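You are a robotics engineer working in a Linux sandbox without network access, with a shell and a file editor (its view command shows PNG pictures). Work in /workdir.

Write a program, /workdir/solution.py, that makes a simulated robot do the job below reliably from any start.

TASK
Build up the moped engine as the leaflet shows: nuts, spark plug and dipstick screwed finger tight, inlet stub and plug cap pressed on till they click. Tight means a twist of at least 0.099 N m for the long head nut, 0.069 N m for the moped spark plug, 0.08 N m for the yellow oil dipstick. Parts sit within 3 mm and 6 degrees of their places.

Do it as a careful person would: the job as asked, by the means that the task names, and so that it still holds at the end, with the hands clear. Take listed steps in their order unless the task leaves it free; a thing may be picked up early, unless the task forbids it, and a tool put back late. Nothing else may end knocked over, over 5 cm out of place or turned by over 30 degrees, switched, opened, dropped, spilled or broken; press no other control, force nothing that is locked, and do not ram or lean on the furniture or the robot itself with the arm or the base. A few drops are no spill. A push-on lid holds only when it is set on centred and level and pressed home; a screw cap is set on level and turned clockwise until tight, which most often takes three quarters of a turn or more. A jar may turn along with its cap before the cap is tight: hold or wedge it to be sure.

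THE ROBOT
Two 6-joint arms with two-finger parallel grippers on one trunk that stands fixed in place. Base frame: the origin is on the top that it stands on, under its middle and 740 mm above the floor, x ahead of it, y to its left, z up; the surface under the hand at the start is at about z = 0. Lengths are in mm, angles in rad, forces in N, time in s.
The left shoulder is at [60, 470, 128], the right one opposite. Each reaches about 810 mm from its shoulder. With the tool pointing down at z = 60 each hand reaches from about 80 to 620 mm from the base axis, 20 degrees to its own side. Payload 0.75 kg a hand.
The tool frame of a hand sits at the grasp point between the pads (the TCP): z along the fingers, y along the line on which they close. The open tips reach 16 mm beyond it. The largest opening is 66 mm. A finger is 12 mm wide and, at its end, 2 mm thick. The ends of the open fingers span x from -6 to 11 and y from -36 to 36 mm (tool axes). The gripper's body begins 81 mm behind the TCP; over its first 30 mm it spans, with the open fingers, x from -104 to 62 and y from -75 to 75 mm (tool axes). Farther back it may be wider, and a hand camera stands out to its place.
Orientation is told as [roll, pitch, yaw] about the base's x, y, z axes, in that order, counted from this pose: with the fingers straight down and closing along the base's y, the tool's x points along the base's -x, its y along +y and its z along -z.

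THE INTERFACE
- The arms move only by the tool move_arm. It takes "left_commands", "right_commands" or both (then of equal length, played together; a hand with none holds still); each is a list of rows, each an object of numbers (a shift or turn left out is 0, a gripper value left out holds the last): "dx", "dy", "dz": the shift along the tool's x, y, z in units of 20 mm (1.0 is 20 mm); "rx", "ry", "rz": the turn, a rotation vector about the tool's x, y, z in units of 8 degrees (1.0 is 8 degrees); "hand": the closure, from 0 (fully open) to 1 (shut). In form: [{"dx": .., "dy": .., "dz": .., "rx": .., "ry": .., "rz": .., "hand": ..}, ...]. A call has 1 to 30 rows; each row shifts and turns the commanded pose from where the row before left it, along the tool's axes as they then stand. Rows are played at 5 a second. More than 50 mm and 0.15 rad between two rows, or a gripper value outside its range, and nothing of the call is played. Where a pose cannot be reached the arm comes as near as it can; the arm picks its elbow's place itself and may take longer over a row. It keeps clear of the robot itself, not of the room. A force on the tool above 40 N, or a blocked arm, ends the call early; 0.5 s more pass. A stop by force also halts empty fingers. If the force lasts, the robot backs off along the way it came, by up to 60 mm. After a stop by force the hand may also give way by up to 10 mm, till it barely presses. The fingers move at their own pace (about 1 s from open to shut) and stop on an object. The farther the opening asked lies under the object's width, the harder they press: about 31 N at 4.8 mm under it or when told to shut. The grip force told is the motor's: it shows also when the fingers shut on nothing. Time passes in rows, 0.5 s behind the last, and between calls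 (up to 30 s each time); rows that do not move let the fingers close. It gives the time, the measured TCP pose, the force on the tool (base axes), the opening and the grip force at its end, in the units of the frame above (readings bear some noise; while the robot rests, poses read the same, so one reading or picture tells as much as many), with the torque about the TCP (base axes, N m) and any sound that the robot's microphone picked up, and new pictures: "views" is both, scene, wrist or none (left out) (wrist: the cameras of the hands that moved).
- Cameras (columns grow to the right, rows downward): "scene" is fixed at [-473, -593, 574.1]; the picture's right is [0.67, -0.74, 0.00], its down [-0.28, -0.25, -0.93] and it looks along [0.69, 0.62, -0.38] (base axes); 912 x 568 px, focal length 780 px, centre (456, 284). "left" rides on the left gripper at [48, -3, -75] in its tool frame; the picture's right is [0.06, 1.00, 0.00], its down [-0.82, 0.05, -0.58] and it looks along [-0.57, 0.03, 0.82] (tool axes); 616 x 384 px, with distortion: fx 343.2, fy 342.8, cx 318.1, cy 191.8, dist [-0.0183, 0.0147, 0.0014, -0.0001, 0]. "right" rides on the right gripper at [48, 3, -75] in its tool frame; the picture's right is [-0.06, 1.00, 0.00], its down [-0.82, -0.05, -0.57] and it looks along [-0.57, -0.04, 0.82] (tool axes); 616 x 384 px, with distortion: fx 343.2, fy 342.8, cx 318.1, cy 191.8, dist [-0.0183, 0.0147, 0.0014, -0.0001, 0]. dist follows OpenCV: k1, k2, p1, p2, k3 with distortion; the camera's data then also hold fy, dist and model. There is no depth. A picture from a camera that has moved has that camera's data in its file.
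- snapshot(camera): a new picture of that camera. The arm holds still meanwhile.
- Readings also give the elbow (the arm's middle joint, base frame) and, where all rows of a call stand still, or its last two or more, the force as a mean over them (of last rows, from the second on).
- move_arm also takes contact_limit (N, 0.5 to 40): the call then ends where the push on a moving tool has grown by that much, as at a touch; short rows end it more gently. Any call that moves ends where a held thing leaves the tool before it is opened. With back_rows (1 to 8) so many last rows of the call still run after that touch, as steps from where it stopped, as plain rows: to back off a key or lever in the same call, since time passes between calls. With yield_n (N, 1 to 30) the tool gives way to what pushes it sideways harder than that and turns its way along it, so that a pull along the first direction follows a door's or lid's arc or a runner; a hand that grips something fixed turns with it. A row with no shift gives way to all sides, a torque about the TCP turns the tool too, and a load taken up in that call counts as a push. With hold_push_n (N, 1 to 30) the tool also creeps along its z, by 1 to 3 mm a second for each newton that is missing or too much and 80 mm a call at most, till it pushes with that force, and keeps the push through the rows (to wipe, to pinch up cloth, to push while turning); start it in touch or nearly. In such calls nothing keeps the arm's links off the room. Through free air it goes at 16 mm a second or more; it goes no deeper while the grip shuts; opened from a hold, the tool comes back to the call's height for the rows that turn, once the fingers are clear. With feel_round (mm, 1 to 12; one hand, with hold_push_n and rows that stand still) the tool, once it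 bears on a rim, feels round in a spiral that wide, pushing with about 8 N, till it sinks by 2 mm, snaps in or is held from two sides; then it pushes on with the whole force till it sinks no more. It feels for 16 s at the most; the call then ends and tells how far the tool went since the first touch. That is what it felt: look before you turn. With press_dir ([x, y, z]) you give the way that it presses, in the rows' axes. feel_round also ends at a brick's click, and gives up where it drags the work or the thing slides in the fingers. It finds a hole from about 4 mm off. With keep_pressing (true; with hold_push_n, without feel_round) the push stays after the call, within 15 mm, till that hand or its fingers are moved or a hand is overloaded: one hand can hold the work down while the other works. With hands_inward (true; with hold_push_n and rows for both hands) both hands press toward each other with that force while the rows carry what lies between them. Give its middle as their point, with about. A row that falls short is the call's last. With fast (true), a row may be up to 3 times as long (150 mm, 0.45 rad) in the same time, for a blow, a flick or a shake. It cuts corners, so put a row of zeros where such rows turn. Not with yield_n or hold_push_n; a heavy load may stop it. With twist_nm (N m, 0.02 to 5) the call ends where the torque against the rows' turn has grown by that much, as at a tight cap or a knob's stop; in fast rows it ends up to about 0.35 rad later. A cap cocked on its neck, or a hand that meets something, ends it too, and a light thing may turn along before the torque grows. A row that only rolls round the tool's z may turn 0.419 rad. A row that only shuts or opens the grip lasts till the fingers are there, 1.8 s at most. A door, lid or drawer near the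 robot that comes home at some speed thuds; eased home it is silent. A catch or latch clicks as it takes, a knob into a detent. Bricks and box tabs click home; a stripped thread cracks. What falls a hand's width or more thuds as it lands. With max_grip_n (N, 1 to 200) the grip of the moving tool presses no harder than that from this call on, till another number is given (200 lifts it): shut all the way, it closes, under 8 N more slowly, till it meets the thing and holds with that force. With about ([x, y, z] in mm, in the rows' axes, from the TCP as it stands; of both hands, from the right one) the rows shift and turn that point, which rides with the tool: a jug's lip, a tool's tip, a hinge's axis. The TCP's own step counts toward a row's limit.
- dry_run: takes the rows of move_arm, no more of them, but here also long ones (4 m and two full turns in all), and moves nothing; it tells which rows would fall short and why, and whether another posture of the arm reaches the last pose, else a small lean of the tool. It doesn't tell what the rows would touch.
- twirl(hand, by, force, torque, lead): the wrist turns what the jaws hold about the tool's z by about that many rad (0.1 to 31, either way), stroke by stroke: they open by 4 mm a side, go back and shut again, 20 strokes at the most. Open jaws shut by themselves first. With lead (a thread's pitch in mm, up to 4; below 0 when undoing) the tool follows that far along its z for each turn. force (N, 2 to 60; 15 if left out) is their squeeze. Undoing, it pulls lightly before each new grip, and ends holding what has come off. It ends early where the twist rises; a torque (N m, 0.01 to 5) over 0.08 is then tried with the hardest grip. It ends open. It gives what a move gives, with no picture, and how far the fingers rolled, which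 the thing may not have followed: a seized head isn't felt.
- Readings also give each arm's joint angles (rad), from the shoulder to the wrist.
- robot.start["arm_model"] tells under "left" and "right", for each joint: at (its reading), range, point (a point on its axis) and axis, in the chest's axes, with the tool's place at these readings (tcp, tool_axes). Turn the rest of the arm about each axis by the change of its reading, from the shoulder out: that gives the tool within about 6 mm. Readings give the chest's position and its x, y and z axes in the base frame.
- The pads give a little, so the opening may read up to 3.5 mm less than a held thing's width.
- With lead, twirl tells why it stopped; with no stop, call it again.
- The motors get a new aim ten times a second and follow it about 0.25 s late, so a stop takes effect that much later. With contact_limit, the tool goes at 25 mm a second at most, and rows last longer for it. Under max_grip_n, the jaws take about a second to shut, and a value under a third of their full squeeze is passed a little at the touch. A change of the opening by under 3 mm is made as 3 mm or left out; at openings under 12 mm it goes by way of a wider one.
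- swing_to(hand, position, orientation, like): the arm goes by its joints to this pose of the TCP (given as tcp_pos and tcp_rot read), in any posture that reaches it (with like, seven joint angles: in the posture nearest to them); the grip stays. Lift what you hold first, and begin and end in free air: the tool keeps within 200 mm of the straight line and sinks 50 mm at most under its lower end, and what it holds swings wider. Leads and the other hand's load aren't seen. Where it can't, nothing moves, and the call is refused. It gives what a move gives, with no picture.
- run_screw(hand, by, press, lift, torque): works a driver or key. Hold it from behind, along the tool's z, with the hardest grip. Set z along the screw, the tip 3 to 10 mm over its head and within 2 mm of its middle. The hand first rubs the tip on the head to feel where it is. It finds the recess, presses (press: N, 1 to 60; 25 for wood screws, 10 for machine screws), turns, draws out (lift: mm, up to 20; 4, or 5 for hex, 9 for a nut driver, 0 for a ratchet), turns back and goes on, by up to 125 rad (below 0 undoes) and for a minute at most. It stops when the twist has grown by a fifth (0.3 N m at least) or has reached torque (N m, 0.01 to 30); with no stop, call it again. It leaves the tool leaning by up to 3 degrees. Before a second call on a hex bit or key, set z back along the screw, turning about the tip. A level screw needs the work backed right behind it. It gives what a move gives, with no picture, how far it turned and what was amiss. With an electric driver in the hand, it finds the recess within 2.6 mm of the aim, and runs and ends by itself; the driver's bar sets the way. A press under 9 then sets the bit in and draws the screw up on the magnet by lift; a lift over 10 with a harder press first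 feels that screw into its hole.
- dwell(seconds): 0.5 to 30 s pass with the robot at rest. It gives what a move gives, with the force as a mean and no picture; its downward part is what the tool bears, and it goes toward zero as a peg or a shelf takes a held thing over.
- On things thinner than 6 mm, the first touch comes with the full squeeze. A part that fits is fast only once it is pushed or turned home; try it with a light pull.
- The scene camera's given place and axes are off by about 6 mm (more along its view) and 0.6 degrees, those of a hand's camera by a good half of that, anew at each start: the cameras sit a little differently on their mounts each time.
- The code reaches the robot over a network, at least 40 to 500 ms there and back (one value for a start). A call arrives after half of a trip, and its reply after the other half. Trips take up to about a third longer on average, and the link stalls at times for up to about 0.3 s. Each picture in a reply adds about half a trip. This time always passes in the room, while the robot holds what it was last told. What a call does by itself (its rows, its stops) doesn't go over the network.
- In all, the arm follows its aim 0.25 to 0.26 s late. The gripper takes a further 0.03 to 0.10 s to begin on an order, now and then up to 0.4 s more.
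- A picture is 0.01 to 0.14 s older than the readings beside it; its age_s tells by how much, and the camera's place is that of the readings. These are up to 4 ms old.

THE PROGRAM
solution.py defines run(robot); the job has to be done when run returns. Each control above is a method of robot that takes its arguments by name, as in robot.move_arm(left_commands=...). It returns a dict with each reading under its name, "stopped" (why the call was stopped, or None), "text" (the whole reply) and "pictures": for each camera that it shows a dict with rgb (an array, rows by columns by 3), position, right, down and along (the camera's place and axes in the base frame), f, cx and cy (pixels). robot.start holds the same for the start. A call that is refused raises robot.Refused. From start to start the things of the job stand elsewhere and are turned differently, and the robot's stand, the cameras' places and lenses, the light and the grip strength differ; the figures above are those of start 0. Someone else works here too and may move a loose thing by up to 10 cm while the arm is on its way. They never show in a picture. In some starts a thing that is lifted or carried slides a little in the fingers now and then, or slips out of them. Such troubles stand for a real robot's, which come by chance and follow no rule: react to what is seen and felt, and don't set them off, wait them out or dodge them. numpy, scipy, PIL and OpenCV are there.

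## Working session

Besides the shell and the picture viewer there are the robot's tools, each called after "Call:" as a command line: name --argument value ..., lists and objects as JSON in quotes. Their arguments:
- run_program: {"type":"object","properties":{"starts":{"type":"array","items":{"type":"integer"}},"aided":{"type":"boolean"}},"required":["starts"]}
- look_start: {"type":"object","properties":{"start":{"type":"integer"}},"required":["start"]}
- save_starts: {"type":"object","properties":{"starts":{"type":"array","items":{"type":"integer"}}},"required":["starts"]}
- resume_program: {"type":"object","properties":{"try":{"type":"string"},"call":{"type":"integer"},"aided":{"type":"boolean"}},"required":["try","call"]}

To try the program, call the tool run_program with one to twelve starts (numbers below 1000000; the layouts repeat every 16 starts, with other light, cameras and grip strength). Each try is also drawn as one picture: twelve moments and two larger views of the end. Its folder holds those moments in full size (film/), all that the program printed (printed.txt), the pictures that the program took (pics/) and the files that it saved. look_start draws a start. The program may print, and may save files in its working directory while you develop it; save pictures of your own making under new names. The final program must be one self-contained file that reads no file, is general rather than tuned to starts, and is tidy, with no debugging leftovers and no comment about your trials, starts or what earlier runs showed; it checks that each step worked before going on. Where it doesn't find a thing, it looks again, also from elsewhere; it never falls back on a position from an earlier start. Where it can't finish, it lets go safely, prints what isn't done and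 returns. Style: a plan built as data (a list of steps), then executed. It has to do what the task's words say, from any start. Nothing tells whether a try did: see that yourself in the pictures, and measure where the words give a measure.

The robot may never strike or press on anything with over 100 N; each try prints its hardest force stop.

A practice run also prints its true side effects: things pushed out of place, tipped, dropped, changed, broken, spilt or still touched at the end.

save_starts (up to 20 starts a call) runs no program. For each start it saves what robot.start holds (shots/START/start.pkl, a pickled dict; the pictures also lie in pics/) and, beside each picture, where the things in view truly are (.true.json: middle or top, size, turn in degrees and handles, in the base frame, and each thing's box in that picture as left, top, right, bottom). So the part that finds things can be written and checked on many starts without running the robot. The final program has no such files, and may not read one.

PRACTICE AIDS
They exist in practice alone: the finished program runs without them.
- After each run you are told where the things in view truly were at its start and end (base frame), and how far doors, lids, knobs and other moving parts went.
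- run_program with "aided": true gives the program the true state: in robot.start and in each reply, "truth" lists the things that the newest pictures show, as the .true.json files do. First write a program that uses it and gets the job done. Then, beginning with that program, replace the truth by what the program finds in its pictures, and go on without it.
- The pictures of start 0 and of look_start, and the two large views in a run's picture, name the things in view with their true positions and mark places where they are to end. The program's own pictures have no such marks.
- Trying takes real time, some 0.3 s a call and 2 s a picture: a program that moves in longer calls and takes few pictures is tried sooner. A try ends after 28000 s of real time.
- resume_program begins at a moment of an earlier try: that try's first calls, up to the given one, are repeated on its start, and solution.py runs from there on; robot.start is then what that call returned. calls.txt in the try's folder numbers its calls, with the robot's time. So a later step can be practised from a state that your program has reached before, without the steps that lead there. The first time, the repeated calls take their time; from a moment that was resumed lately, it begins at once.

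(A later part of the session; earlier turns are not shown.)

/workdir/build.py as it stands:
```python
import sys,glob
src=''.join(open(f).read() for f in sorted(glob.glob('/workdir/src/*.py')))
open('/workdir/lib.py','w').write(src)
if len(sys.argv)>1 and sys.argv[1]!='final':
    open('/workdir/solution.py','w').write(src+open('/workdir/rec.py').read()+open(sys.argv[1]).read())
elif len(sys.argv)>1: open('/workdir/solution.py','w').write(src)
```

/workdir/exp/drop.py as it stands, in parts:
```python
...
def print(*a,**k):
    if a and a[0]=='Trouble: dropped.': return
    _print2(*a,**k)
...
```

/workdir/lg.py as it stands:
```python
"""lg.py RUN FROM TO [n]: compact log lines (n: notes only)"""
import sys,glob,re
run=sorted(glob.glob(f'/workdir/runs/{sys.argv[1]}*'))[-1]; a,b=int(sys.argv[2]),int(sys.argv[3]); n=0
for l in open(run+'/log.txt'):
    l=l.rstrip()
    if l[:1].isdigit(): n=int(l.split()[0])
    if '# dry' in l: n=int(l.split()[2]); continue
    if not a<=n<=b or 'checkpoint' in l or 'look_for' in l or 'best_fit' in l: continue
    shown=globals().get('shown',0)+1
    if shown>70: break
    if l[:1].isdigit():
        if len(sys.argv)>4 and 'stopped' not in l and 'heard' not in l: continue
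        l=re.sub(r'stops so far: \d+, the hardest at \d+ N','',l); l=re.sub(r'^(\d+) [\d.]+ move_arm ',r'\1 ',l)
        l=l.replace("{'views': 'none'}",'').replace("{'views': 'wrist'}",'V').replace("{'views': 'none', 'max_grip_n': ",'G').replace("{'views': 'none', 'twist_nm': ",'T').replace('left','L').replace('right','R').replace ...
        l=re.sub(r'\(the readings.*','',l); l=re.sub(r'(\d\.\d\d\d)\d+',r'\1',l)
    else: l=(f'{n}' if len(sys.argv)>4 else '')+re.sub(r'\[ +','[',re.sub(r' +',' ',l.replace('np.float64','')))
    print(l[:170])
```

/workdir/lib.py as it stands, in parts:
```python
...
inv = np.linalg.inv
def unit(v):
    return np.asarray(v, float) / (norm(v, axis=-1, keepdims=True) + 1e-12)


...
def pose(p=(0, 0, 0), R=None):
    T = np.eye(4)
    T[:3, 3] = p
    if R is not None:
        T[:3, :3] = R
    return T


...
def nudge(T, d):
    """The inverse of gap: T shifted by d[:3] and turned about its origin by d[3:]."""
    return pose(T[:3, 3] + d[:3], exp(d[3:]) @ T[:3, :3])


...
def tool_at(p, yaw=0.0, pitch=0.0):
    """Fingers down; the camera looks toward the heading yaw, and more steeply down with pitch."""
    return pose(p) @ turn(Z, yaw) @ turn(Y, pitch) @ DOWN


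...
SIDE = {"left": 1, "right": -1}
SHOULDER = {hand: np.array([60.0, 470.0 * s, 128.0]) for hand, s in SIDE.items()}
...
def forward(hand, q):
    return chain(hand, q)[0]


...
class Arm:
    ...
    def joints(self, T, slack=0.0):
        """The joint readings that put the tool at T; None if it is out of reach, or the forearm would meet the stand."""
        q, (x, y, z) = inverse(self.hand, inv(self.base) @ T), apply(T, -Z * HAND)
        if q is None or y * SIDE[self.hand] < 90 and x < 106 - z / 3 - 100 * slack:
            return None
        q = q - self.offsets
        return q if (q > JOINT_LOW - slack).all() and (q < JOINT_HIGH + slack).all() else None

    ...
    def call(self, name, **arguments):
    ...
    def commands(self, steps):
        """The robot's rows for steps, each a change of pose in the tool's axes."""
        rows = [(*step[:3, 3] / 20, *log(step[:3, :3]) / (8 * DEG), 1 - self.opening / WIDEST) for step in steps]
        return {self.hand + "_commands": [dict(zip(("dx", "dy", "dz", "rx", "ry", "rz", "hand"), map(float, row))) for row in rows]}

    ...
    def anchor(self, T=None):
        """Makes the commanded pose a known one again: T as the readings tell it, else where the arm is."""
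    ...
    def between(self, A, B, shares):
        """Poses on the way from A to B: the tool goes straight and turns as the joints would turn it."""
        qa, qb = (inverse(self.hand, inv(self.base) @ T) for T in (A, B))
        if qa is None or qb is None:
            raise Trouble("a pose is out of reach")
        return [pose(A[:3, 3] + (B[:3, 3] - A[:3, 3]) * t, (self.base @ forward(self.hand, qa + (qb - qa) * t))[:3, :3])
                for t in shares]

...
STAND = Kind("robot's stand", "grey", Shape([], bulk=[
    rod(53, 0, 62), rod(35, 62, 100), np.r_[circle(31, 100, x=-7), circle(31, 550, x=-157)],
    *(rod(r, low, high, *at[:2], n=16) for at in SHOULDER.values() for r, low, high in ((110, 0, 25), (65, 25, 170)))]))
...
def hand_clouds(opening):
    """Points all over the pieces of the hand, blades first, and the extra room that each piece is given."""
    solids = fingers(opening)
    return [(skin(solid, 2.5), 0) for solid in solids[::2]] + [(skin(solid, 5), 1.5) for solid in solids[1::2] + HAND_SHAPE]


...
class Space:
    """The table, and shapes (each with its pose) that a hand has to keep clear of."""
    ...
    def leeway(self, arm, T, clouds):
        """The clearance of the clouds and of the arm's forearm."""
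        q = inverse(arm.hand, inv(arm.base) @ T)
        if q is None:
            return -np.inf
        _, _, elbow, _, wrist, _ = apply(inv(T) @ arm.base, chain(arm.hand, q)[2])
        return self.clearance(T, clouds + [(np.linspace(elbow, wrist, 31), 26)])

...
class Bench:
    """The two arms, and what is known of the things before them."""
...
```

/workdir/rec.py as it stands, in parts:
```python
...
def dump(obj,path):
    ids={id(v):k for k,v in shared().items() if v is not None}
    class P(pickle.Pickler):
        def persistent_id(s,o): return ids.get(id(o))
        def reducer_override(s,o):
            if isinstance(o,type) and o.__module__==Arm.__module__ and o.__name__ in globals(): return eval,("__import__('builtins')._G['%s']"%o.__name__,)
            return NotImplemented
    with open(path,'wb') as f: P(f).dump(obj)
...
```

Call:
run_program --starts '[24,25,26,27,28,29,30,31]' --aided true

```text
start 24: the program ran to its end; ended at 4799 s after 6632 calls; force stops 0; side effects: none; picture: runs/039_start24/film.png
truly, at the start (base frame, mm): green base gasket middle [231.0, 424.0, 25.0], turned -71.0 degrees; cylinder barrel middle [209.0, 246.0, 35.0], turned 122.0 degrees; copper head gasket middle [336.0, 459.0, 25.0], turned -71.0 degrees; cylinder head middle [366.0, 278.0, 18.0], turned -96.0 degrees; thick head washer middle [225.0, -192.0, 22.0], turned -90.0 degrees; reed valve block middle [387.0, 41.0, 23.0], turned -62.0 degrees; long head nut middle [405.0, -15.0, 7.0], turned -118.0 degrees; long head nut middle [263.0, -234.0, 19.0], turned -100.0 degrees; long head nut middle [44.0, -222.0, 7.0], turned 144.0 degrees; black inlet stub middle [170.0, -207.0, 16.0], turned 175.0 degrees; yellow oil dipstick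 middle [393.0, -65.0, 14.0], turned -172.0 degrees; moped spark plug middle [381.0, -240.0, 64.0], turned -90.0 degrees; red plug cap middle [424.0, -325.0, 10.0], turned 89.0 degrees; engine parts board middle [305.0, -240.0, 21.0], turned -90.0 degrees; engine leaflet middle [534.0, 50.0, 133.0], turned -90.0 degrees; jet needle middle [375.0, -433.0, 44.0], turned -90.0 degrees
truly, at the end (base frame, mm): green base gasket middle [231.0, 424.0, 25.0], turned -71.0 degrees; cylinder barrel middle [209.0, 246.0, 35.0], turned 122.0 degrees; copper head gasket middle [336.0, 459.0, 25.0], turned -71.0 degrees; cylinder head middle [366.0, 278.0, 18.0], turned -96.0 degrees; thick head washer middle [225.0, -192.0, 22.0], turned -90.0 degrees; reed valve block middle [295.0, 21.0, 89.0], turned 90.0 degrees; long head nut middle [263.0, -234.0, 19.0], turned -100.0 degrees; long head nut middle [44.0, -222.0, 7.0], turned 144.0 degrees; long head nut middle [456.0, -385.0, 7.0], turned 36.0 degrees; black inlet stub middle [-63.0, 62.0, 18.0], turned -153.0 degrees; yellow oil dipstick middle [149.0, -41.0, 16.0], turned -53.0 degrees; moped spark plug middle [381.0, -240.0, 64.0], turned -90.0 degrees; gasket rest middle [284.0, 442.0, 12.0], turned -71.0 degrees; jet needle middle [375.0, -433.0, 44.0], turned -90.0 degrees; brass float middle [302.0, -445.0, 38.0], turned -90.0 degrees; float chamber lid middle [237.0, -492.0, 32.0], turned -90.0 degrees
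<50 [75] Trouble: the reed block does not sit on its seat.
block@121 <135 [226] Trouble: the inlet stub is not to be found.
[317] Trouble: the inlet stub is not to be found.
[343] Trouble: the inlet stub does not sit on its seat.
[348] Trouble: no hand can get at the inlet stub.
[352] Trouble: no hand can get at the inlet stub.

FAILED inlet stub 352
<368 [423] Trouble: the dipstick is not where it was.
[465] Trouble: the dipstick is not where it was.
[481] Trouble: the left arm was short of its aim.
[1945] Trouble: the left hand finds no clear way.
[1956] Trouble: the left arm was short of its aim.
[2006] Trouble: the left hand finds no clear way.
[2064] Trouble: the left hand finds no clear way.

FAILED dipstick 2064
[2114] Trouble: the left hand finds no clear way.
[2164] Trouble: the left hand finds no clear way.
[2383] Trouble: the left arm was short of its aim.
[2388] Trouble: the left arm was short of its aim.
[2393] Trouble: the left arm was short of its aim.
[2398] Trouble: the left arm was short of its aim.

FAILED green base gasket 2398
[2418] Trouble: the left arm was short of its aim.
[3584] Trouble: the left arm was short of its aim.
[4550] Trouble: the left arm was short of its aim.
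[5566] Trouble: the left arm was short of its aim.
[6532] Trouble: the left arm was short of its aim.

FAILED barrel 6532
[6582] Trouble: the left hand finds no clear way.
END
[6632] Trouble: the left hand finds no clear way.

start 25: the program ran to its end; ended at 1763 s after 794 calls; force stops 21, the hardest at 54 N; side effects: w head gasket is still touched; picture: runs/039_start25/film.png
truly, at the start (base frame, mm): green base gasket middle [304.0, 525.0, 25.0], turned -97.0 degrees; cylinder barrel middle [70.0, 163.0, 35.0], turned -14.0 degrees; copper head gasket middle [414.0, 512.0, 25.0], turned -97.0 degrees; cylinder head middle [324.0, 382.0, 18.0], turned -100.0 degrees; thick head washer middle [225.0, -52.0, 22.0], turned -90.0 degrees; thick head washer middle [225.0, -92.0, 22.0], turned -90.0 degrees; thick head washer middle [225.0, -132.0, 22.0], turned -90.0 degrees; thick head washer middle [225.0, -172.0, 22.0], turned -90.0 degrees; reed valve block middle [190.0, 92.0, 19.0], turned 172.0 degrees; long head nut middle [329.0, -42.0, 19.0], turned 51.0 degrees; long head nut middle [101.0, -134.0, 7.0], turned 19.0 degrees; long head nut middle [382.0, -16.0, 12.0], turned 96.0 degrees; black inlet stub middle [167.0, -62.0, 16.0], turned 127.0 degrees; yellow oil dipstick middle [464.0, -193.0, 14.0], turned 39.0 degrees; moped spark plug middle [381.0, -140.0, 64.0], turned -90.0 degrees; red plug cap middle [195.0, 42.0, 10.0], turned -20.0 degrees
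truly, at the end (base frame, mm): cylinder barrel middle [295.0, 215.0, 137.0], turned -91.0 degrees; copper head gasket middle [414.0, 523.0, 65.0], turned -95.0 degrees; cylinder head middle [321.0, 382.0, 18.0], turned -98.0 degrees; thick head washer middle [225.0, -52.0, 22.0], turned -90.0 degrees; thick head washer middle [225.0, -92.0, 22.0], turned -90.0 degrees; thick head washer middle [225.0, -132.0, 22.0], turned -90.0 degrees; thick head washer middle [225.0, -172.0, 22.0], turned -90.0 degrees; reed valve block middle [295.0, 121.0, 89.0], turned -90.0 degrees; long head nut middle [329.0, -42.0, 19.0], turned 51.0 degrees; long head nut middle [175.0, -164.0, 7.0], turned 25.0 degrees; black inlet stub middle [136.0, -34.0, 16.0], turned 45.0 degrees; yellow oil dipstick middle [295.0, 59.0, 105.0], turned -61.0 degrees; moped spark plug middle [381.0, -140.0, 64.0], turned -90.0 degrees; red plug cap middle [195.0, 66.0, 10.0], turned -25.0 degrees; gasket rest middle [359.0, 518.0, 12.0], turned -97.0 degrees; jet needle middle [375.0, -333.0, 44.0], turned -90.0 degrees
 in row 5 (left hand): the force on the tool passed its limit at 49 N (the readings are from after the stop); the commanded pose is now the measured one.
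[756] Trouble: the left arm was stopped in row 5 (left hand): the force on the tool passed its limit at 49 N (the readings are from after the stop); the commanded pose is now the measured one.
[760] Trouble: the left arm was stopped in row 5 (left hand): the force on the tool passed its limit at 52 N (the readings are from after the stop); the commanded pose is now the measured one.
[763] Trouble: the left arm was stopped in row 5 (left hand): the force on the tool passed its limit at 50 N (the readings are from after the stop); the commanded pose is now the measured one.
[767] Trouble: the left arm was stopped in row 5 (left hand): the force on the tool passed its limit at 52 N (the readings are from after the stop); the commanded pose is now the measured one.
[770] Trouble: the left arm was stopped in row 5 (left hand): the force on the tool passed its limit at 54 N (the readings are from after the stop); the commanded pose is now the measured one.
[774] Trouble: the left arm was stopped in row 5 (left hand): the force on the tool passed its limit at 51 N (the readings are from after the stop); the commanded pose is now the measured one.
[777] Trouble: the left arm was stopped in row 6 (left hand): the force on the tool passed its limit at 51 N (the readings are from after the stop); the commanded pose is now the measured one.
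[781] Trouble: the left arm was stopped in row 5 (left hand): the force on the tool passed its limit at 51 N (the readings are from after the stop); the commanded pose is now the measured one.
[784] Trouble: the left arm was stopped in row 6 (left hand): the force on the tool passed its limit at 50 N (the readings are from after the stop); the commanded pose is now the measured one.
[788] Trouble: the left arm was stopped in row 5 (left hand): the force on the tool passed its limit at 53 N (the readings are from after the stop); the commanded pose is now the measured one.

FAILED cylinder head 788
[791] Trouble: the left arm was stopped in row 5 (left hand): the force on the tool passed its limit at 50 N (the readings are from after the stop); the commanded pose is now the measured one.
END
[794] Trouble: the left arm was stopped in row 5 (left hand): the force on the tool passed its limit at 51 N (the readings are from after the stop); the commanded pose is now the measured one.

start 26: the program ran to its end; ended at 6853 s after 2402 calls; force stops 1, the hardest at 40 N; side effects: none; picture: runs/039_start26/film.png
truly, at the start (base frame, mm): green base gasket middle [323.0, 455.0, 25.0], turned -99.0 degrees; cylinder barrel middle [125.0, 165.0, 35.0], turned 146.0 degrees; copper head gasket middle [432.0, 438.0, 25.0], turned -99.0 degrees; cylinder head middle [279.0, 267.0, 18.0], turned -110.0 degrees; thick head washer middle [225.0, -152.0, 22.0], turned -90.0 degrees; thick head washer middle [225.0, -192.0, 22.0], turned -90.0 degrees; thick head washer middle [225.0, -232.0, 22.0], turned -90.0 degrees; thick head washer middle [225.0, -272.0, 22.0], turned -90.0 degrees; reed valve block middle [455.0, -338.0, 23.0], turned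 -53.0 degrees; long head nut middle [147.0, -6.0, 7.0], turned 144.0 degrees; long head nut middle [303.0, -122.0, 14.0], turned 93.0 degrees; long head nut middle [399.0, -98.0, 7.0], turned 46.0 degrees; long head nut middle [48.0, -68.0, 7.0], turned 2.0 degrees; black inlet stub middle [163.0, -85.0, 16.0], turned -145.0 degrees; yellow oil dipstick middle [326.0, -293.0, 26.0], turned 46.0 degrees; moped spark plug middle [381.0, -240.0, 64.0], turned -90.0 degrees
truly, at the end (base frame, mm): 
<44 block@92 <106 stub@241 <255 [322] Trouble: the left arm was stopped in row 4 (left hand): the force on the tool passed its limit at 40 N (the readings are from after the stop); the commanded pose is now the measured one.
[325] Trouble: the dipstick is not fast.
[326] Trouble: the left hand finds no clear way.
[326] Trouble: the dipstick is not fast.
[327] Trouble: the left hand finds no clear way.
[327] Trouble: the dipstick is not fast.
[328] Trouble: the left hand finds no clear way.
[328] Trouble: the dipstick is not fast.

FAILED dipstick 328
<345 [369] Trouble: the fingers missed the green base gasket.
[384] Trouble: the fingers missed the green base gasket.
[396] Trouble: the fingers missed the green base gasket.
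gasket@445 barrel@477 <491 gasket@533 head@562 <578 washer@656 <686 washer@757 <791 [817] Trouble: the fingers missed the washer.
[827] Trouble: the fingers missed the washer.
[837] Trouble: the fingers missed the washer.
[849] Trouble: the fingers missed the washer.

FAILED washer 849
[858] Trouble: the washer is not where it was.
<913 [934] Trouble: the washer does not sit on its seat.
washer@995 [1001] Trouble: no hand can get at the head nut.
[1005] Trouble: no hand can get at the head nut.
[1009] Trouble: no hand can get at the head nut.
[1013] Trouble: no hand can get at the head nut.
[1017] Trouble: no hand can get at the head nut.

FAILED head nut 1017
<1056 [1162] Trouble: the head nut is not to be found.
[1257] Trouble: the head nut is not to be found.
[1343] Trouble: the head nut is not to be found.
[1446] Trouble: the head nut is not to be found.
[1558] Trouble: the head nut is not to be found.

FAILED head nut 1558
<1576 nut@1660 <1698 [1803] Trouble: the head nut is not to be found.
[1895] Trouble: the head nut is not to be found.
[2002] Trouble: the head nut is not to be found.
[2110] Trouble: the head nut is not to be found.
[2204] Trouble: the head nut is not to be found.

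FAILED head nut 2204
<2222 plug@2268 <2284 [2321] Trouble: the plug cap is not where it was.
cap@2400 END

start 27: the program ran to its end; ended at 5000 s after 1760 calls; force stops 0; side effects: none; picture: runs/039_start27/film.png
truly, at the start (base frame, mm): green base gasket middle [293.0, 399.0, 25.0], turned -83.0 degrees; cylinder barrel middle [149.0, 62.0, 35.0], turned -174.0 degrees; copper head gasket middle [402.0, 412.0, 25.0], turned -83.0 degrees; cylinder head middle [356.0, 255.0, 18.0], turned 82.0 degrees; thick head washer middle [230.0, -148.0, 22.0], turned -88.0 degrees; thick head washer middle [231.0, -188.0, 22.0], turned -88.0 degrees; thick head washer middle [232.0, -228.0, 22.0], turned -88.0 degrees; thick head washer middle [233.0, -268.0, 22.0], turned -88.0 degrees; reed valve block middle [382.0, -75.0, 23.0], turned -173.0 degrees; long head nut middle [120.0, -124.0, 7.0], turned -134.0 degrees; long head nut middle [173.0, -37.0, 7.0], turned -1.0 degrees; long head nut middle [522.0, -351.0, 7.0], turned -65.0 degrees; long head nut middle [248.0, -375.0, 7.0], turned 134.0 degrees; black inlet stub middle [323.0, -235.0, 28.0], turned -139.0 degrees; yellow oil dipstick middle [476.0, -300.0, 14.0], turned -2.0 degrees; moped spark plug middle [388.0, -231.0, 64.0], turned -88.0 degrees
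truly, at the end (base frame, mm): 
block@69 stub@119 <133 dipstick@264 <283 gasket@323 barrel@357 <370 gasket@408 <425 head@465 <501 [584] Trouble: the washer is not to be found.
[668] Trouble: the washer is not to be found.
[756] Trouble: the washer is not to be found.
[845] Trouble: the washer is not to be found.
[933] Trouble: the washer is not to be found.

FAILED washer 933
<951 washer@1005 <1024 washer@1076 <1095 washer@1147 <1165 nut@1236 <1252 nut@1315 <1332 [1373] Trouble: the fingers missed the head nut.
nut@1442 <1483 [1503] Trouble: the head nut does not sit on its seat.
[1521] Trouble: a pose is out of reach.
[1521] Trouble: a pose is out of reach.
nut@1578 plug@1631 <1669 cap@1758 END

start 28: the program ran to its end; ended at 6301 s after 2733 calls; force stops 1, the hardest at 47 N; side effects: none; picture: runs/039_start28/film.png
truly, at the start (base frame, mm): green base gasket middle [222.0, 535.0, 25.0], turned -75.0 degrees; cylinder barrel middle [129.0, 268.0, 35.0], turned -124.0 degrees; copper head gasket middle [328.0, 562.0, 25.0], turned -75.0 degrees; cylinder head middle [305.0, 384.0, 18.0], turned -73.0 degrees; thick head washer middle [219.0, -45.0, 22.0], turned -90.0 degrees; thick head washer middle [219.0, -85.0, 22.0], turned -90.0 degrees; thick head washer middle [219.0, -125.0, 22.0], turned -90.0 degrees; thick head washer middle [219.0, -165.0, 22.0], turned -90.0 degrees; reed valve block middle [366.0, 3.0, 14.0], turned 84.0 degrees; long head nut middle [378.0, 259.0, 12.0], turned 0.0 degrees; long head nut middle [440.0, -173.0, 7.0], turned 106.0 degrees; long head nut middle [326.0, -127.0, 19.0], turned 149.0 degrees; long head nut middle [397.0, 206.0, 7.0], turned -58.0 degrees; black inlet stub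 middle [308.0, 11.0, 20.0], turned 100.0 degrees; yellow oil dipstick middle [134.0, -97.0, 14.0], turned -137.0 degrees; moped spark plug middle [375.0, -132.0, 64.0], turned -90.0 degrees
truly, at the end (base frame, mm): 
<45 block@123 <140 stub@201 <218 [257] Trouble: the fingers missed the dipstick.
[279] Trouble: the dipstick is not where it was.
[316] Trouble: the dipstick is not where it was.
dipstick@381 <395 [471] Trouble: the green base gasket is not to be found.
[516] Trouble: the green base gasket slipped out of the fingers.
[582] Trouble: the green base gasket is not to be found.
[645] Trouble: the green base gasket is not to be found.

FAILED green base gasket 645
barrel@692 <704 [796] Trouble: the copper head gasket does not get into the right hand.
[878] Trouble: the copper head gasket does not get into the right hand.
[958] Trouble: the copper head gasket does not get into the right hand.
[1042] Trouble: the copper head gasket does not get into the right hand.

FAILED copper head gasket 1042
head@1074 <1089 washer@1141 washer@1178 <1197 [1234] Trouble: the washer slipped out of the fingers.
[1278] Trouble: the washer does not sit on its seat.
[1285] Trouble: the washer is not where it was.
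[1298] Trouble: the washer slipped out of the fingers.
[1341] Trouble: the washer does not sit on its seat.
[1355] Trouble: the left arm was stopped in row 4 (left hand): the force on the tool passed its limit at 47 N (the readings are from after the stop); the commanded pose is now the measured one.

FAILED washer 1356
<1391 [1421] Trouble: the washer slipped out of the fingers.
[1521] Trouble: the washer does not get into the right hand.
[1550] Trouble: the washer slipped out of the fingers.
[1573] Trouble: the washer is not where it was.

FAILED washer 1573
[1598] Trouble: the head nut is not where it was.
[1626] Trouble: the head nut slipped out of the fingers.
<1660 nut@1727 <1744 [1788] Trouble: the head nut slipped out of the fingers.
nut@1862 <1879 [1907] Trouble: the head nut slipped out of the fingers.
[2002] Trouble: the head nut is not to be found.
nut@2094 <2111 [2215] Trouble: the head nut does not get into the right hand.
[2299] Trouble: the head nut does not get into the right hand.
[2382] Trouble: the head nut does not get into the right hand.
[2465] Trouble: the head nut does not get into the right hand.

FAILED head nut 2465
<2481 [2523] Trouble: the spark plug is not where it was.
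plug@2593 <2610 [2680] Trouble: the plug cap sits askew in the fingers.
cap@2731 END

start 29: the program ran to its end; ended at 4411 s after 1882 calls; force stops 0; side effects: none; picture: runs/039_start29/film.png
truly, at the start (base frame, mm): green base gasket middle [220.0, 435.0, 25.0], turned -90.0 degrees; cylinder barrel middle [110.0, 302.0, 35.0], turned -118.0 degrees; copper head gasket middle [330.0, 435.0, 25.0], turned -90.0 degrees; cylinder head middle [258.0, 276.0, 18.0], turned 20.0 degrees; thick head washer middle [225.0, -152.0, 22.0], turned -90.0 degrees; thick head washer middle [225.0, -192.0, 22.0], turned -90.0 degrees; thick head washer middle [225.0, -232.0, 22.0], turned -90.0 degrees; thick head washer middle [225.0, -272.0, 22.0], turned -90.0 degrees; reed valve block middle [135.0, -54.0, 23.0], turned -178.0 degrees; long head nut middle [112.0, 133.0, 7.0], turned -11.0 degrees; long head nut middle [191.0, -105.0, 7.0], turned 4.0 degrees; long head nut middle [306.0, -164.0, 19.0], turned 19.0 degrees; long head nut middle [59.0, -97.0, 7.0], turned 129.0 degrees; black inlet stub middle [315.0, -102.0, 16.0], turned 131.0 degrees; yellow oil dipstick middle [211.0, -329.0, 26.0], turned 133.0 degrees; moped spark plug middle [381.0, -240.0, 64.0], turned -90.0 degrees
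truly, at the end (base frame, mm): 
<47 [86] Trouble: the reed block does not sit on its seat.
[99] Trouble: the fingers missed the reed block.
block@140 stub@187 dipstick@260 <276 [302] Trouble: the green base gasket slipped out of the fingers.
[329] Trouble: the green base gasket slipped out of the fingers.
[362] Trouble: the green base gasket slipped out of the fingers.
[385] Trouble: the green base gasket does not sit on its seat.
[447] Trouble: the left hand finds no clear way.
[498] Trouble: the left hand finds no clear way.

FAILED green base gasket 498
[548] Trouble: the left hand finds no clear way.
[598] Trouble: the left hand finds no clear way.
[602] Trouble: the green base gasket slipped out of the fingers.
barrel@632 <647 gasket@686 <703 head@744 <761 washer@832 <867 [909] Trouble: the washer sits askew in the fingers.
[943] Trouble: the washer slipped out of the fingers.
[968] Trouble: the washer does not sit on its seat.
[1011] Trouble: the washer sits askew in the fingers.
[1050] Trouble: the washer sits askew in the fingers.

FAILED washer 1063
<1079 washer@1135 <1149 [1213] Trouble: the washer sits askew in the fingers.
washer@1263 <1279 nut@1353 <1392 [1412] Trouble: the head nut does not sit on its seat.
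[1419] Trouble: the head nut is not where it was.
[1427] Trouble: the head nut is not where it was.
[1436] Trouble: the head nut is not where it was.
[1443] Trouble: the head nut is not where it was.

FAILED head nut 1443
<1459 nut@1547 [1562] Trouble: the fingers missed the head nut.
<1576 [1606] Trouble: the fingers missed the head nut.
nut@1660 <1676 [1743] Trouble: the spark plug does not go in.
plug@1792 <1809 cap@1880 END

start 30: the program ran to its end; ended at 4024 s after 1690 calls; force stops 0; side effects: none; picture: runs/039_start30/film.png
truly, at the start (base frame, mm): green base gasket middle [257.0, 549.0, 25.0], turned -95.0 degrees; cylinder barrel middle [96.0, 252.0, 35.0], turned -79.0 degrees; copper head gasket middle [367.0, 540.0, 25.0], turned -95.0 degrees; cylinder head middle [261.0, 375.0, 18.0], turned -2.0 degrees; thick head washer middle [196.0, -26.0, 22.0], turned -88.0 degrees; thick head washer middle [198.0, -66.0, 22.0], turned -88.0 degrees; thick head washer middle [199.0, -106.0, 22.0], turned -88.0 degrees; thick head washer middle [201.0, -145.0, 22.0], turned -88.0 degrees; reed valve block middle [299.0, -241.0, 23.0], turned 93.0 degrees; long head nut middle [232.0, -127.0, 19.0], turned 92.0 degrees; long head nut middle [143.0, 88.0, 7.0], turned -26.0 degrees; long head nut middle [355.0, 129.0, 15.0], turned 54.0 degrees; long head nut middle [110.0, -280.0, 7.0], turned -41.0 degrees; black inlet stub middle [292.0, -67.0, 28.0], turned -52.0 degrees; yellow oil dipstick middle [360.0, 26.0, 22.0], turned -12.0 degrees; moped spark plug middle [356.0, -108.0, 64.0], turned -88.0 degrees
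truly, at the end (base frame, mm): 
<45 [95] Trouble: the reed block does not go in.
block@161 <181 [219] Trouble: the inlet stub does not sit on its seat.
stub@303 <339 dipstick@410 <424 gasket@467 barrel@496 <510 [530] Trouble: the copper head gasket does not sit on its seat.
gasket@580 head@609 <622 washer@674 <687 washer@741 <775 [799] Trouble: the washer does not sit on its seat.
[814] Trouble: the fingers missed the washer.
washer@872 <890 washer@955 <994 [1017] Trouble: the head nut does not sit on its seat.
nut@1076 <1127 nut@1248 <1301 [1348] Trouble: the head nut does not sit on its seat.
nut@1409 [1414] Trouble: no hand can get at the head nut.
[1419] Trouble: no hand can get at the head nut.
[1424] Trouble: no hand can get at the head nut.
[1430] Trouble: no hand can get at the head nut.
[1435] Trouble: no hand can get at the head nut.

FAILED head nut 1435
<1452 plug@1533 <1552 [1635] Trouble: the plug cap does not sit on its seat.
[1653] Trouble: the plug cap does not sit on its seat.
[1670] Trouble: the plug cap does not sit on its seat.
[1688] Trouble: the plug cap does not sit on its seat.

FAILED plug cap 1688
END

start 31: the program ran to its end; ended at 5334 s after 2048 calls; force stops 0; side effects: none; picture: runs/039_start31/film.png
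truly, at the start (base frame, mm): green base gasket middle [294.0, 490.0, 25.0], turned -104.0 degrees; cylinder barrel middle [212.0, 313.0, 35.0], turned 114.0 degrees; copper head gasket middle [401.0, 463.0, 25.0], turned -104.0 degrees; cylinder head middle [364.0, 325.0, 18.0], turned -93.0 degrees; thick head washer middle [225.0, -102.0, 22.0], turned -90.0 degrees; thick head washer middle [225.0, -142.0, 22.0], turned -90.0 degrees; thick head washer middle [225.0, -182.0, 22.0], turned -90.0 degrees; thick head washer middle [225.0, -222.0, 22.0], turned -90.0 degrees; long head nut middle [122.0, -29.0, 7.0], turned 168.0 degrees; long head nut middle [156.0, -91.0, 7.0], turned 47.0 degrees; long head nut middle [160.0, 70.0, 7.0], turned -144.0 degrees; long head nut middle [158.0, -373.0, 7.0], turned -102.0 degrees; black inlet stub middle [274.0, -249.0, 28.0], turned -73.0 degrees; yellow oil dipstick middle [358.0, -26.0, 22.0], turned -94.0 degrees; moped spark plug middle [381.0, -190.0, 64.0], turned -90.0 degrees; red plug cap middle [167.0, -266.0, 10.0], turned 170.0 degrees
truly, at the end (base frame, mm): cylinder barrel middle [295.0, 165.0, 137.0], turned -90.0 degrees; cylinder head middle [296.0, 155.0, 191.0], turned -90.0 degrees; thick head washer middle [267.0, 127.0, 197.0], turned -69.0 degrees; reed valve block middle [295.0, 71.0, 89.0], turned 90.0 degrees; long head nut middle [323.0, 127.0, 217.0], turned -74.0 degrees; long head nut middle [267.0, 183.0, 217.0], turned -90.0 degrees; long head nut middle [267.0, 127.0, 217.0], turned -89.0 degrees; long head nut middle [158.0, -373.0, 7.0], turned -102.0 degrees; black inlet stub middle [201.0, 80.0, 17.0], turned 75.0 degrees; yellow oil dipstick middle [247.0, -34.0, 16.0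], turned 49.0 degrees; moped spark plug middle [274.0, -49.0, 23.0], turned -58.0 degrees; red plug cap middle [167.0, -266.0, 10.0], turned 170.0 degrees; jet needle middle [375.0, -383.0, 44.0], turned -90.0 degrees; brass float middle [302.0, -395.0, 38.0], turned -90.0 degrees; float chamber lid middle [237.0, -442.0, 32.0], turned -90.0 degrees; slide spring middle [375.0, -443.0, 35.0], turned -90.0 degrees
<44 block@94 <108 [239] Trouble: the right arm was short of its aim.
[311] Trouble: the inlet stub is not to be found.
[408] Trouble: the inlet stub is not to be found.
[489] Trouble: the inlet stub is not to be found.

FAILED inlet stub 489
[503] Trouble: the dipstick has slid in the fingers.
<561 [610] Trouble: the dipstick does not sit on its seat.
dipstick@670 <686 gasket@725 barrel@764 <778 gasket@824 <838 head@877 <893 washer@943 <960 washer@1027 <1043 washer@1093 <1127 [1166] Trouble: the washer sits askew in the fingers.
[1203] Trouble: the washer slipped out of the fingers.
washer@1253 <1269 nut@1339 <1355 nut@1425 <1444 nut@1535 [1593] Trouble: the right hand finds no clear way.
[1603] Trouble: the right arm was short of its aim.
[1616] Trouble: the right arm was short of its aim.
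[1662] Trouble: the right hand finds no clear way.
[1672] Trouble: the right arm was short of its aim.

FAILED head nut 1672
<1690 [1780] Trouble: the spark plug is not to be found.
[1871] Trouble: the spark plug is not to be found.
[1959] Trouble: the spark plug is not to be found.
[2046] Trouble: the spark plug is not to be found.

FAILED spark plug 2046
END
```

```bash
cd /workdir && python3 lg.py 039_start31 1536 1625 | grep -v "^ # dry\|^ # fit" | cut -c1-250 | head -50; grep "# dry" runs/039_start31/log.txt | awk '$3>1540 && $3<1546' | cut -c1-260
```

```text
1537 L 13  [265.5 411.4 290.7] [1.7 -1.2 2.0] [0.04 -0.02 0.05] 22.1 0.1
1539 R 12 V [168.9 -361.4 77.8] [1.0 -0.3 1.2] [-0.02 0.04 0.02] 25.0 0.0
1541 R 30  [175.6 -379.8 75.8] [0.8 -1.4 1.6] [0.0 -0.01 0.03] 25.0 0.0
1542 R 3 V [174.8 -379.4 75.4] [-0.5 -0.3 0.0] [0.04 -0.02 0.0] 25.0 0.0
 # sight head nut 2 40 [155. -376. 7.] -> [([155.0, -375.0, 7.0], 89), ([155.0, -375.0, 7.0], 89)] 0s TRUE [[158, -373, 7], [267, 127, 217], [267, 183, 217], [323, 127, 2
 # pick head nut [155. -375. 7.] ((-5.5), 'right', 'z', 4, 'd', 5.5, 'open', 26, 'tilt', 0) 0.2s
1543 R 2 G200} [174.6 -379.5 75.3] [-0.5 -0.1 0.3] [0.06 -0.01 0.02] 25.0 0.0
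 # bring TROUBLE the right hand finds no clear way
 # Trouble: the right hand finds no clear way.
 # pick head nut [155. -375. 7.] ((-7.3), 'right', 'z', 4, 'd', 4, 'open', 26, 'tilt', 12) 0.3s
1595 R 5 V [175.4 -379.5 78.6] [-0.1 0.2 -1.4] [0.03 0.0 -0.05] 25.0 0.2
1597 R 30  [168.7 -363.1 78.3] [0.8 0.3 1.1] [0.03 0.05 -0.01] 25.0 0.1
1598 R 4 V [168.4 -363.5 77.8] [0.7 0.3 1.6] [-0.01 0.04 0.01] 25.0 0.0
 # sight head nut 2 40 [155. -375. 7.] -> [([155.0, -376.0, 7.0], 89), ([155.0, -376.0, 7.0], 89)] 0s TRUE [[158, -373, 7], [267, 127, 217], [267, 183, 217], [323, 127, 2
 # pick head nut [155. -376. 7.] ((-7.3), 'right', 'z', 4, 'd', 4, 'open', 26, 'tilt', 12) 0.3s
1599 R 2 G200} [167.8 -363.7 77.7] [1.0 -0.3 1.8] [0.0 0.01 0.0] 25.0 0.2
1601 R 30  [173.2 -372.2 78.7] [0.4 0.4 1.1] [0.02 0.0 -0.03] 25.0 0.0
1602 R 7 V [173.4 -372.5 55.8] [-0.4 0.3 0.2] [-0.03 0.02 0.0] 25.0 0.1  R hand out of reach approached as far as the arm can: row 3 (row 3: the arm would meet the robot'
1603 4021.2 swing_to R 0 {'hand': 'R'} [172.9 -372.4 55.3] [0.0 -0.6 -1.6] [-0.04 -0.08 -0.03] 25.0 0.1
 # bring TROUBLE the right arm was short of its aim
 # Trouble: the right arm was short of its aim.
 # pick head nut [155. -376. 7.] ((-8.4), 'right', 'z', 4, 'd', 3, 'open', 22, 'tilt', 15) 0.2s
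1605 R 12 V [176.3 -379.7 78.8] [0.6 0.8 0.6] [-0.01 -0.07 0.05] 25.0 0.0
1607 R 30  [169.2 -364.0 78.6] [-0.1 0.1 0.3] [0.02 0.06 0.03] 25.0 0.1
1608 R 4 V [168.9 -364.2 78.4] [1.5 0.2 0.6] [-0.01 0.04 0.04] 25.0 0.1
 # sight head nut 2 40 [155. -376. 7.] -> [([155.0, -375.0, 7.0], 91), ([155.0, -375.0, 7.0], 89)] 1s TRUE [[158, -373, 7], [267, 127, 217], [267, 183, 217], [323, 127, 2
 # pick head nut [155. -375. 7.] ((-8.4), 'right', 'z', 4, 'd', 3, 'open', 22, 'tilt', 15) 0.3s
1609 R 2 G200} [168.4 -364.5 77.5] [0.0 0.3 1.7] [0.01 0.04 -0.02] 21.8 0.1
1611 R 12 V [171.1 -358.1 49.2] [0.8 -0.2 1.1] [0.0 0.05 0.04] 21.8 0.1
1612 R 4  [170.7 -363.0 31.2] [0.7 0.6 1.0] [-0.03 0.03 0.0] 21.8 0.1
1613 R 2  [168.4 -364.3 29.9] [0.2 0.3 1.4] [-0.01 0.01 0.09] 21.8 0.0
1614 R 2  [169.3 -363.6 29.9] [0.0 0.0 0.0] [0.01 -0.02 -0.06] 21.8 0.1
1615 R 3  [170.1 -364.7 25.3] [-0.4 0.1 1.9] [-0.02 0.04 0.03] 21.8 0.0  R hand out of reach approached as far as the arm can: row 2 (row 2: the arm would meet the robot'
1616 4045.8 swing_to R 0 {'hand': 'R'} [170.2 -364.7 25.3] [0.2 -0.5 -0.5] [0.04 0.0 0.03] 21.8 0.1
 # bring TROUBLE the right arm was short of its aim
 # Trouble: the right arm was short of its aim.
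1617 R 5  [171.7 -354.7 58.6] [0.2 0.4 -1.3] [0.03 -0.04 0.01] 21.8 0.0
 # pick head nut [155. -375. 7.] ((-9.0), 'right', 'z', 4, 'd', 5.5, 'open', 26, 'tilt', 0) 0.3s
1619 R 9 V [170.3 -369.6 80.1] [1.0 1.5 -0.3] [-0.02 -0.05 -0.02] 21.8 0.0
1621 R 26 V [144.9 -350.7 77.3] [0.4 0.8 1.3] [0.01 -0.02 -0.06] 21.8 0.2
 # sight head nut 2 40 [155. -375. 7.] -> [([155.0, -376.0, 7.0], 91), ([155.0, -376.0, 7.0], 91)] 0s TRUE [[158, -373, 7], [267, 127, 217], [267, 183, 217], [323, 127, 2
 # pick head nut [155. -376. 7.] ((-9.0), 'right', 'z', 4, 'd', 5.5, 'open', 26, 'tilt', 0) 0.3s
1622 R 2 G200} [144.8 -351.1 77.1] [0.5 1.8 -0.8] [0.06 0.01 0.0] 25.8 0.1
  # dry 1544 right hand would fall short: row 30 (row 30: the arm would meet the robot's body; short by 5.0 mm and 0.175 rad; no clear posture reaches the last pose from here; it does with the tool turned by [-0.2
  # dry 1545 right hand would fall short: row 30 (row 30: the arm would meet the robot's body; short by 6.0 mm and 0.105 rad; no clear posture reaches the last pose from here; it does with the tool turned by [-0.2
```

```bash
cd /workdir && ls -d runs/03[3-7]*; grep -h "pick head nut \[1[45]" runs/03*_start15/log.txt | head -8; cat runs/037_start15/printed.txt | cut -c1-300; grep "# dry" runs/039_start31/log.txt | awk '$3>1540 && $3<1546' | cut -c1-500 | head -1; grep "^1602\|^1615" runs/039_start31/log.txt | cut -c100-700; sed -n 100,146p src/10_geom.py; head -8 src/20_view.py
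```

```text
runs/033_start0
runs/033_start1
runs/033_start2
runs/033_start3
runs/033_start4
runs/033_start5
runs/033_start6
runs/033_start7
runs/034_start7
runs/035_start10
runs/035_start11
runs/035_start12
runs/035_start13
runs/035_start14
runs/035_start15
runs/035_start8
runs/035_start9
runs/036_start13
runs/036_start14
runs/036_start15
runs/036_start6
runs/036_start7
runs/036_start8
runs/037_start0
runs/037_start10
runs/037_start12
runs/037_start13
runs/037_start14
runs/037_start15
runs/037_start8
runs/037_start9
  # pick head nut [157. -95.   7.] (np.float64(-4.1), 'right', 'z', 4, 'd', 5.5, 'open', 26, 'tilt', 0) 0.8s
  # pick head nut [157. -95.   7.] (np.float64(-4.1), 'right', 'z', 4, 'd', 5.5, 'open', 26, 'tilt', 0) 0.8s
  # pick head nut [157. -95.   7.] (np.float64(-4.1), 'right', 'z', 4, 'd', 5.5, 'open', 26, 'tilt', 0) 1.7s
  # pick head nut [157. -95.   7.] (np.float64(-4.1), 'right', 'z', 4, 'd', 5.5, 'open', 26, 'tilt', 0) 1.1s
  # pick head nut [157. -95.   7.] (np.float64(-4.1), 'right', 'z', 4, 'd', 5.5, 'open', 26, 'tilt', 0) 1.7s
  # pick head nut [157. -95.   7.] (np.float64(-4.1), 'right', 'z', 4, 'd', 5.5, 'open', 26, 'tilt', 0) 1.0s
  # pick head nut [157. -94.   6.] (np.float64(-4.9), 'right', 'z', 4, 'd', 4, 'open', 26, 'tilt', 0) 0.3s
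  # pick head nut [157. -94.   6.] (np.float64(-4.9), 'right', 'z', 4, 'd', 4, 'open', 26, 'tilt', 0) 0.3s
block@68 [133] Trouble: the inlet stub does not sit on its seat.
[151] Trouble: the inlet stub does not sit on its seat.
stub@168 dipstick@280 gasket@310 barrel@342 gasket@369 head@397 washer@462 [516] Trouble: the washer sits askew in the fingers.
[542] Trouble: the washer slipped out of the fingers.
[567] Trouble: the washer does not sit on its seat.
[572] Trouble: no hand can get at the washer.
[577] Trouble: no hand can get at the washer.
[582] Trouble: no hand can get at the washer.
[587] Trouble: no hand can get at the washer.
[592] Trouble: no hand can get at the washer.
GAVE UP the washer could not be mounted
  # dry 1544 right hand would fall short: row 30 (row 30: the arm would meet the robot's body; short by 5.0 mm and 0.175 rad; no clear posture reaches the last pose from here; it does with the tool turned by [-0.2
, 0.0] 25.0 0.1  right hand out of reach, approached as far as the arm can: row 3 (row 3: the arm would meet the robot's body; short by 7.0 mm and 0.0 rad)
 0.03] 21.8 0.0  right hand out of reach, approached as far as the arm can: row 2 (row 2: the arm would meet the robot's body; short by 6.0 mm and 0.0 rad)

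# -------------------------------------------------------------- kinematics
# Six joints: waist, shoulder, elbow, forearm roll, wrist pitch, wrist roll.

SIDE = {"left": 1, "right": -1}
SHOULDER = {hand: np.array([60.0, 470.0 * s, 128.0]) for hand, s in SIDE.items()}
UPPER_ARM, FOREARM, HAND = np.array([59.55, 0.0, 300.0]), 300.0, 199.8
JOINT_LOW = np.array([-2.9, -1.6, 0.42, -2.6, 0.35, -2.95])
JOINT_HIGH = np.array([2.9, 1.18, 2.9, 2.6, 2.15, 2.95])
STIFFNESS = np.array([43.0, 265.0, 227.0, 10.4, 37.0, 10.4])


def chain(hand, q):
    """The tool's pose, and each joint's axis and a point on it."""
    R1 = exp(Z * q[0]) @ exp(Y * q[1])
    R2 = R1 @ exp(Y * q[2])
    R3 = R2 @ exp(Z * q[3])
    R4 = R3 @ exp(Y * q[4]) @ exp(Z * q[5])
    elbow = SHOULDER[hand] + R1 @ UPPER_ARM
    wrist = elbow + R2[:, 2] * FOREARM
    axes = np.array([Z, R1[:, 1], R2[:, 1], R2[:, 2], R3[:, 1], R4[:, 2]])
    points = np.array([SHOULDER[hand], SHOULDER[hand], elbow, elbow, wrist, wrist])
    return pose(wrist + R4[:, 2] * HAND, R4), axes, points


def forward(hand, q):
    return chain(hand, q)[0]


def jacobian(hand, q):
    T, axes, points = chain(hand, q)
    return np.c_[np.cross(axes, T[:3, 3] - points), axes].T


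def inverse(hand, T):
    """Joint angles for T with the elbow up and the wrist bent down, or None if it is too far."""
    w = T[:3, 3] - T[:3, 2] * HAND - SHOULDER[hand]
    a, b, d = norm(UPPER_ARM), FOREARM, norm(w)
    if not abs(a - b) + 1 < d < a + b:
        return None
    upper = np.arctan2(np.hypot(w[0], w[1]), w[2]) - np.arccos((a * a + d * d - b * b) / (2 * a * d))
    lean = np.arctan2(UPPER_ARM[0], UPPER_ARM[2])
    q0, q1 = np.arctan2(w[1], w[0]), upper - lean
    q2 = np.pi - np.arccos((a * a + b * b - d * d) / (2 * a * b)) + lean
    W = (exp(Z * q0) @ exp(Y * (q1 + q2))).T @ T[:3, :3]
    return np.array([q0, q1, q2, np.arctan2(W[1, 2], W[0, 2]), np.arccos(np.clip(W[2, 2], -1, 1)),
                     np.arctan2(W[2, 1], -W[2, 0])])


# ---------------------------------------------------------------- pictures

@lru_cache(maxsize=64)
def fingers(width):
    """Both fingers' blades and knuckles in the tool frame."""
    blade = [(-2, 0, 16.3), (8.8, 0, 16.3), (-2, 1.5, 16.3), (8.8, 1.5, 16.3),
```

```bash
cd /workdir && cat > exp/guard.py <<'E'

def run(robot):
    b=Bench(robot); rng=np.random.default_rng(int(os.getcwd().split('start')[-1])); out=[]
    space=Space([(STAND.shape,np.eye(4))])
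    for a in b.arms.values(): a.anchor(a.home)
    for hand,arm in b.arms.items():
        n=0
        while n<450:
            if n%3: 
                r,ang=rng.uniform(100,240),rng.uniform(-0.3,2.0); p=SHOULDER[hand]*(1,1,0)+(r*np.cos(ang),-SIDE[hand]*r*np.sin(ang),rng.uniform(12,120))
            else:
                r,ang=rng.uniform(60,200),rng.uniform(-1.2,2.0); p=np.array((r*np.cos(ang),SIDE[hand]*r*np.sin(ang),rng.uniform(12,140)))
            T=nudge(tool_at(p,rng.uniform(-np.pi,np.pi)),np.r_[0,0,0,rng.normal(0,0.3,2),0])
            q=arm.joints(T)
            if q is None or space.leeway(arm,T,hand_clouds(30))<0: continue
            outer=pose(unit(p*(1,1,0)-(SHOULDER[hand]*(1,1,0) if n%3 else 0))*60+(30,0,90))@T
            if arm.joints(outer) is None: continue
            stops=[outer,T]; shares=np.linspace(0,1,16)[1:]
            way=[arm.joints(U,0.5) for A,B in zip([arm.tool]+stops,stops) for U in arm.between(A,B,shares)]
            aims=[arm.aim]+[forward(hand,w) for w in way if w is not None]
            try: text=arm.call('dry_run',**arm.commands(inv(A)@B for A,B in zip(aims,aims[1:])))['text']
            except Trouble as e: continue
            out.append((hand,n%3,T,len(aims)-1,text)); n+=1
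    pickle.dump(out,open('guard.pkl','wb')); print(len(out))
E
python3 build.py exp/guard.py
```

```text
(no output)
```

Call:
run_program --starts '[0]'

```text
start 0: the program ran to its end; ended at 282 s after 902 calls; force stops 0; side effects: none; picture: runs/040_start0/film.png
truly, at the start (base frame, mm): green base gasket middle [313.0, 459.0, 25.0], turned -90.0 degrees; cylinder barrel middle [176.0, 232.0, 35.0], turned 179.0 degrees; copper head gasket middle [423.0, 459.0, 25.0], turned -90.0 degrees; cylinder head middle [344.0, 324.0, 18.0], turned -95.0 degrees; thick head washer middle [210.0, -96.0, 22.0], turned -91.0 degrees; thick head washer middle [210.0, -136.0, 22.0], turned -91.0 degrees; thick head washer middle [209.0, -176.0, 22.0], turned -91.0 degrees; thick head washer middle [208.0, -216.0, 22.0], turned -91.0 degrees; reed valve block middle [401.0, 47.0, 23.0], turned -178.0 degrees; long head nut middle [306.0, -243.0, 19.0], turned 69.0 degrees; long head nut middle [353.0, -60.0, 7.0], turned 41.0 degrees; long head nut middle [251.0, -60.0, 12.0], turned 89.0 degrees; long head nut middle [98.0, -100.0, 7.0], turned 29.0 degrees; black inlet stub middle [269.0, -316.0, 21.0], turned 55.0 degrees; yellow oil dipstick middle [473.0, -250.0, 14.0], turned -34.0 degrees; moped spark plug middle [365.0, -186.0, 64.0], turned -91.0 degrees
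truly, at the end (base frame, mm): green base gasket middle [313.0, 459.0, 25.0], turned -90.0 degrees; cylinder barrel middle [176.0, 232.0, 35.0], turned 179.0 degrees; copper head gasket middle [423.0, 459.0, 25.0], turned -90.0 degrees; cylinder head middle [344.0, 324.0, 18.0], turned -95.0 degrees; thick head washer middle [210.0, -96.0, 22.0], turned -91.0 degrees; thick head washer middle [210.0, -136.0, 22.0], turned -91.0 degrees; thick head washer middle [209.0, -176.0, 22.0], turned -91.0 degrees; thick head washer middle [208.0, -216.0, 22.0], turned -91.0 degrees; reed valve block middle [401.0, 47.0, 23.0], turned -178.0 degrees; long head nut middle [306.0, -243.0, 19.0], turned 69.0 degrees; long head nut middle [353.0, -60.0, 7.0], turned 41.0 degrees; long head nut middle [251.0, -60.0, 12.0], turned 89.0 degrees; long head nut middle [98.0, -100.0, 7.0], turned 29.0 degrees; black inlet stub middle [269.0, -316.0, 21.0], turned 55.0 degrees; yellow oil dipstick middle [473.0, -250.0, 14.0], turned -34.0 degrees; moped spark plug middle [365.0, -186.0, 64.0], turned -91.0 degrees
900
```

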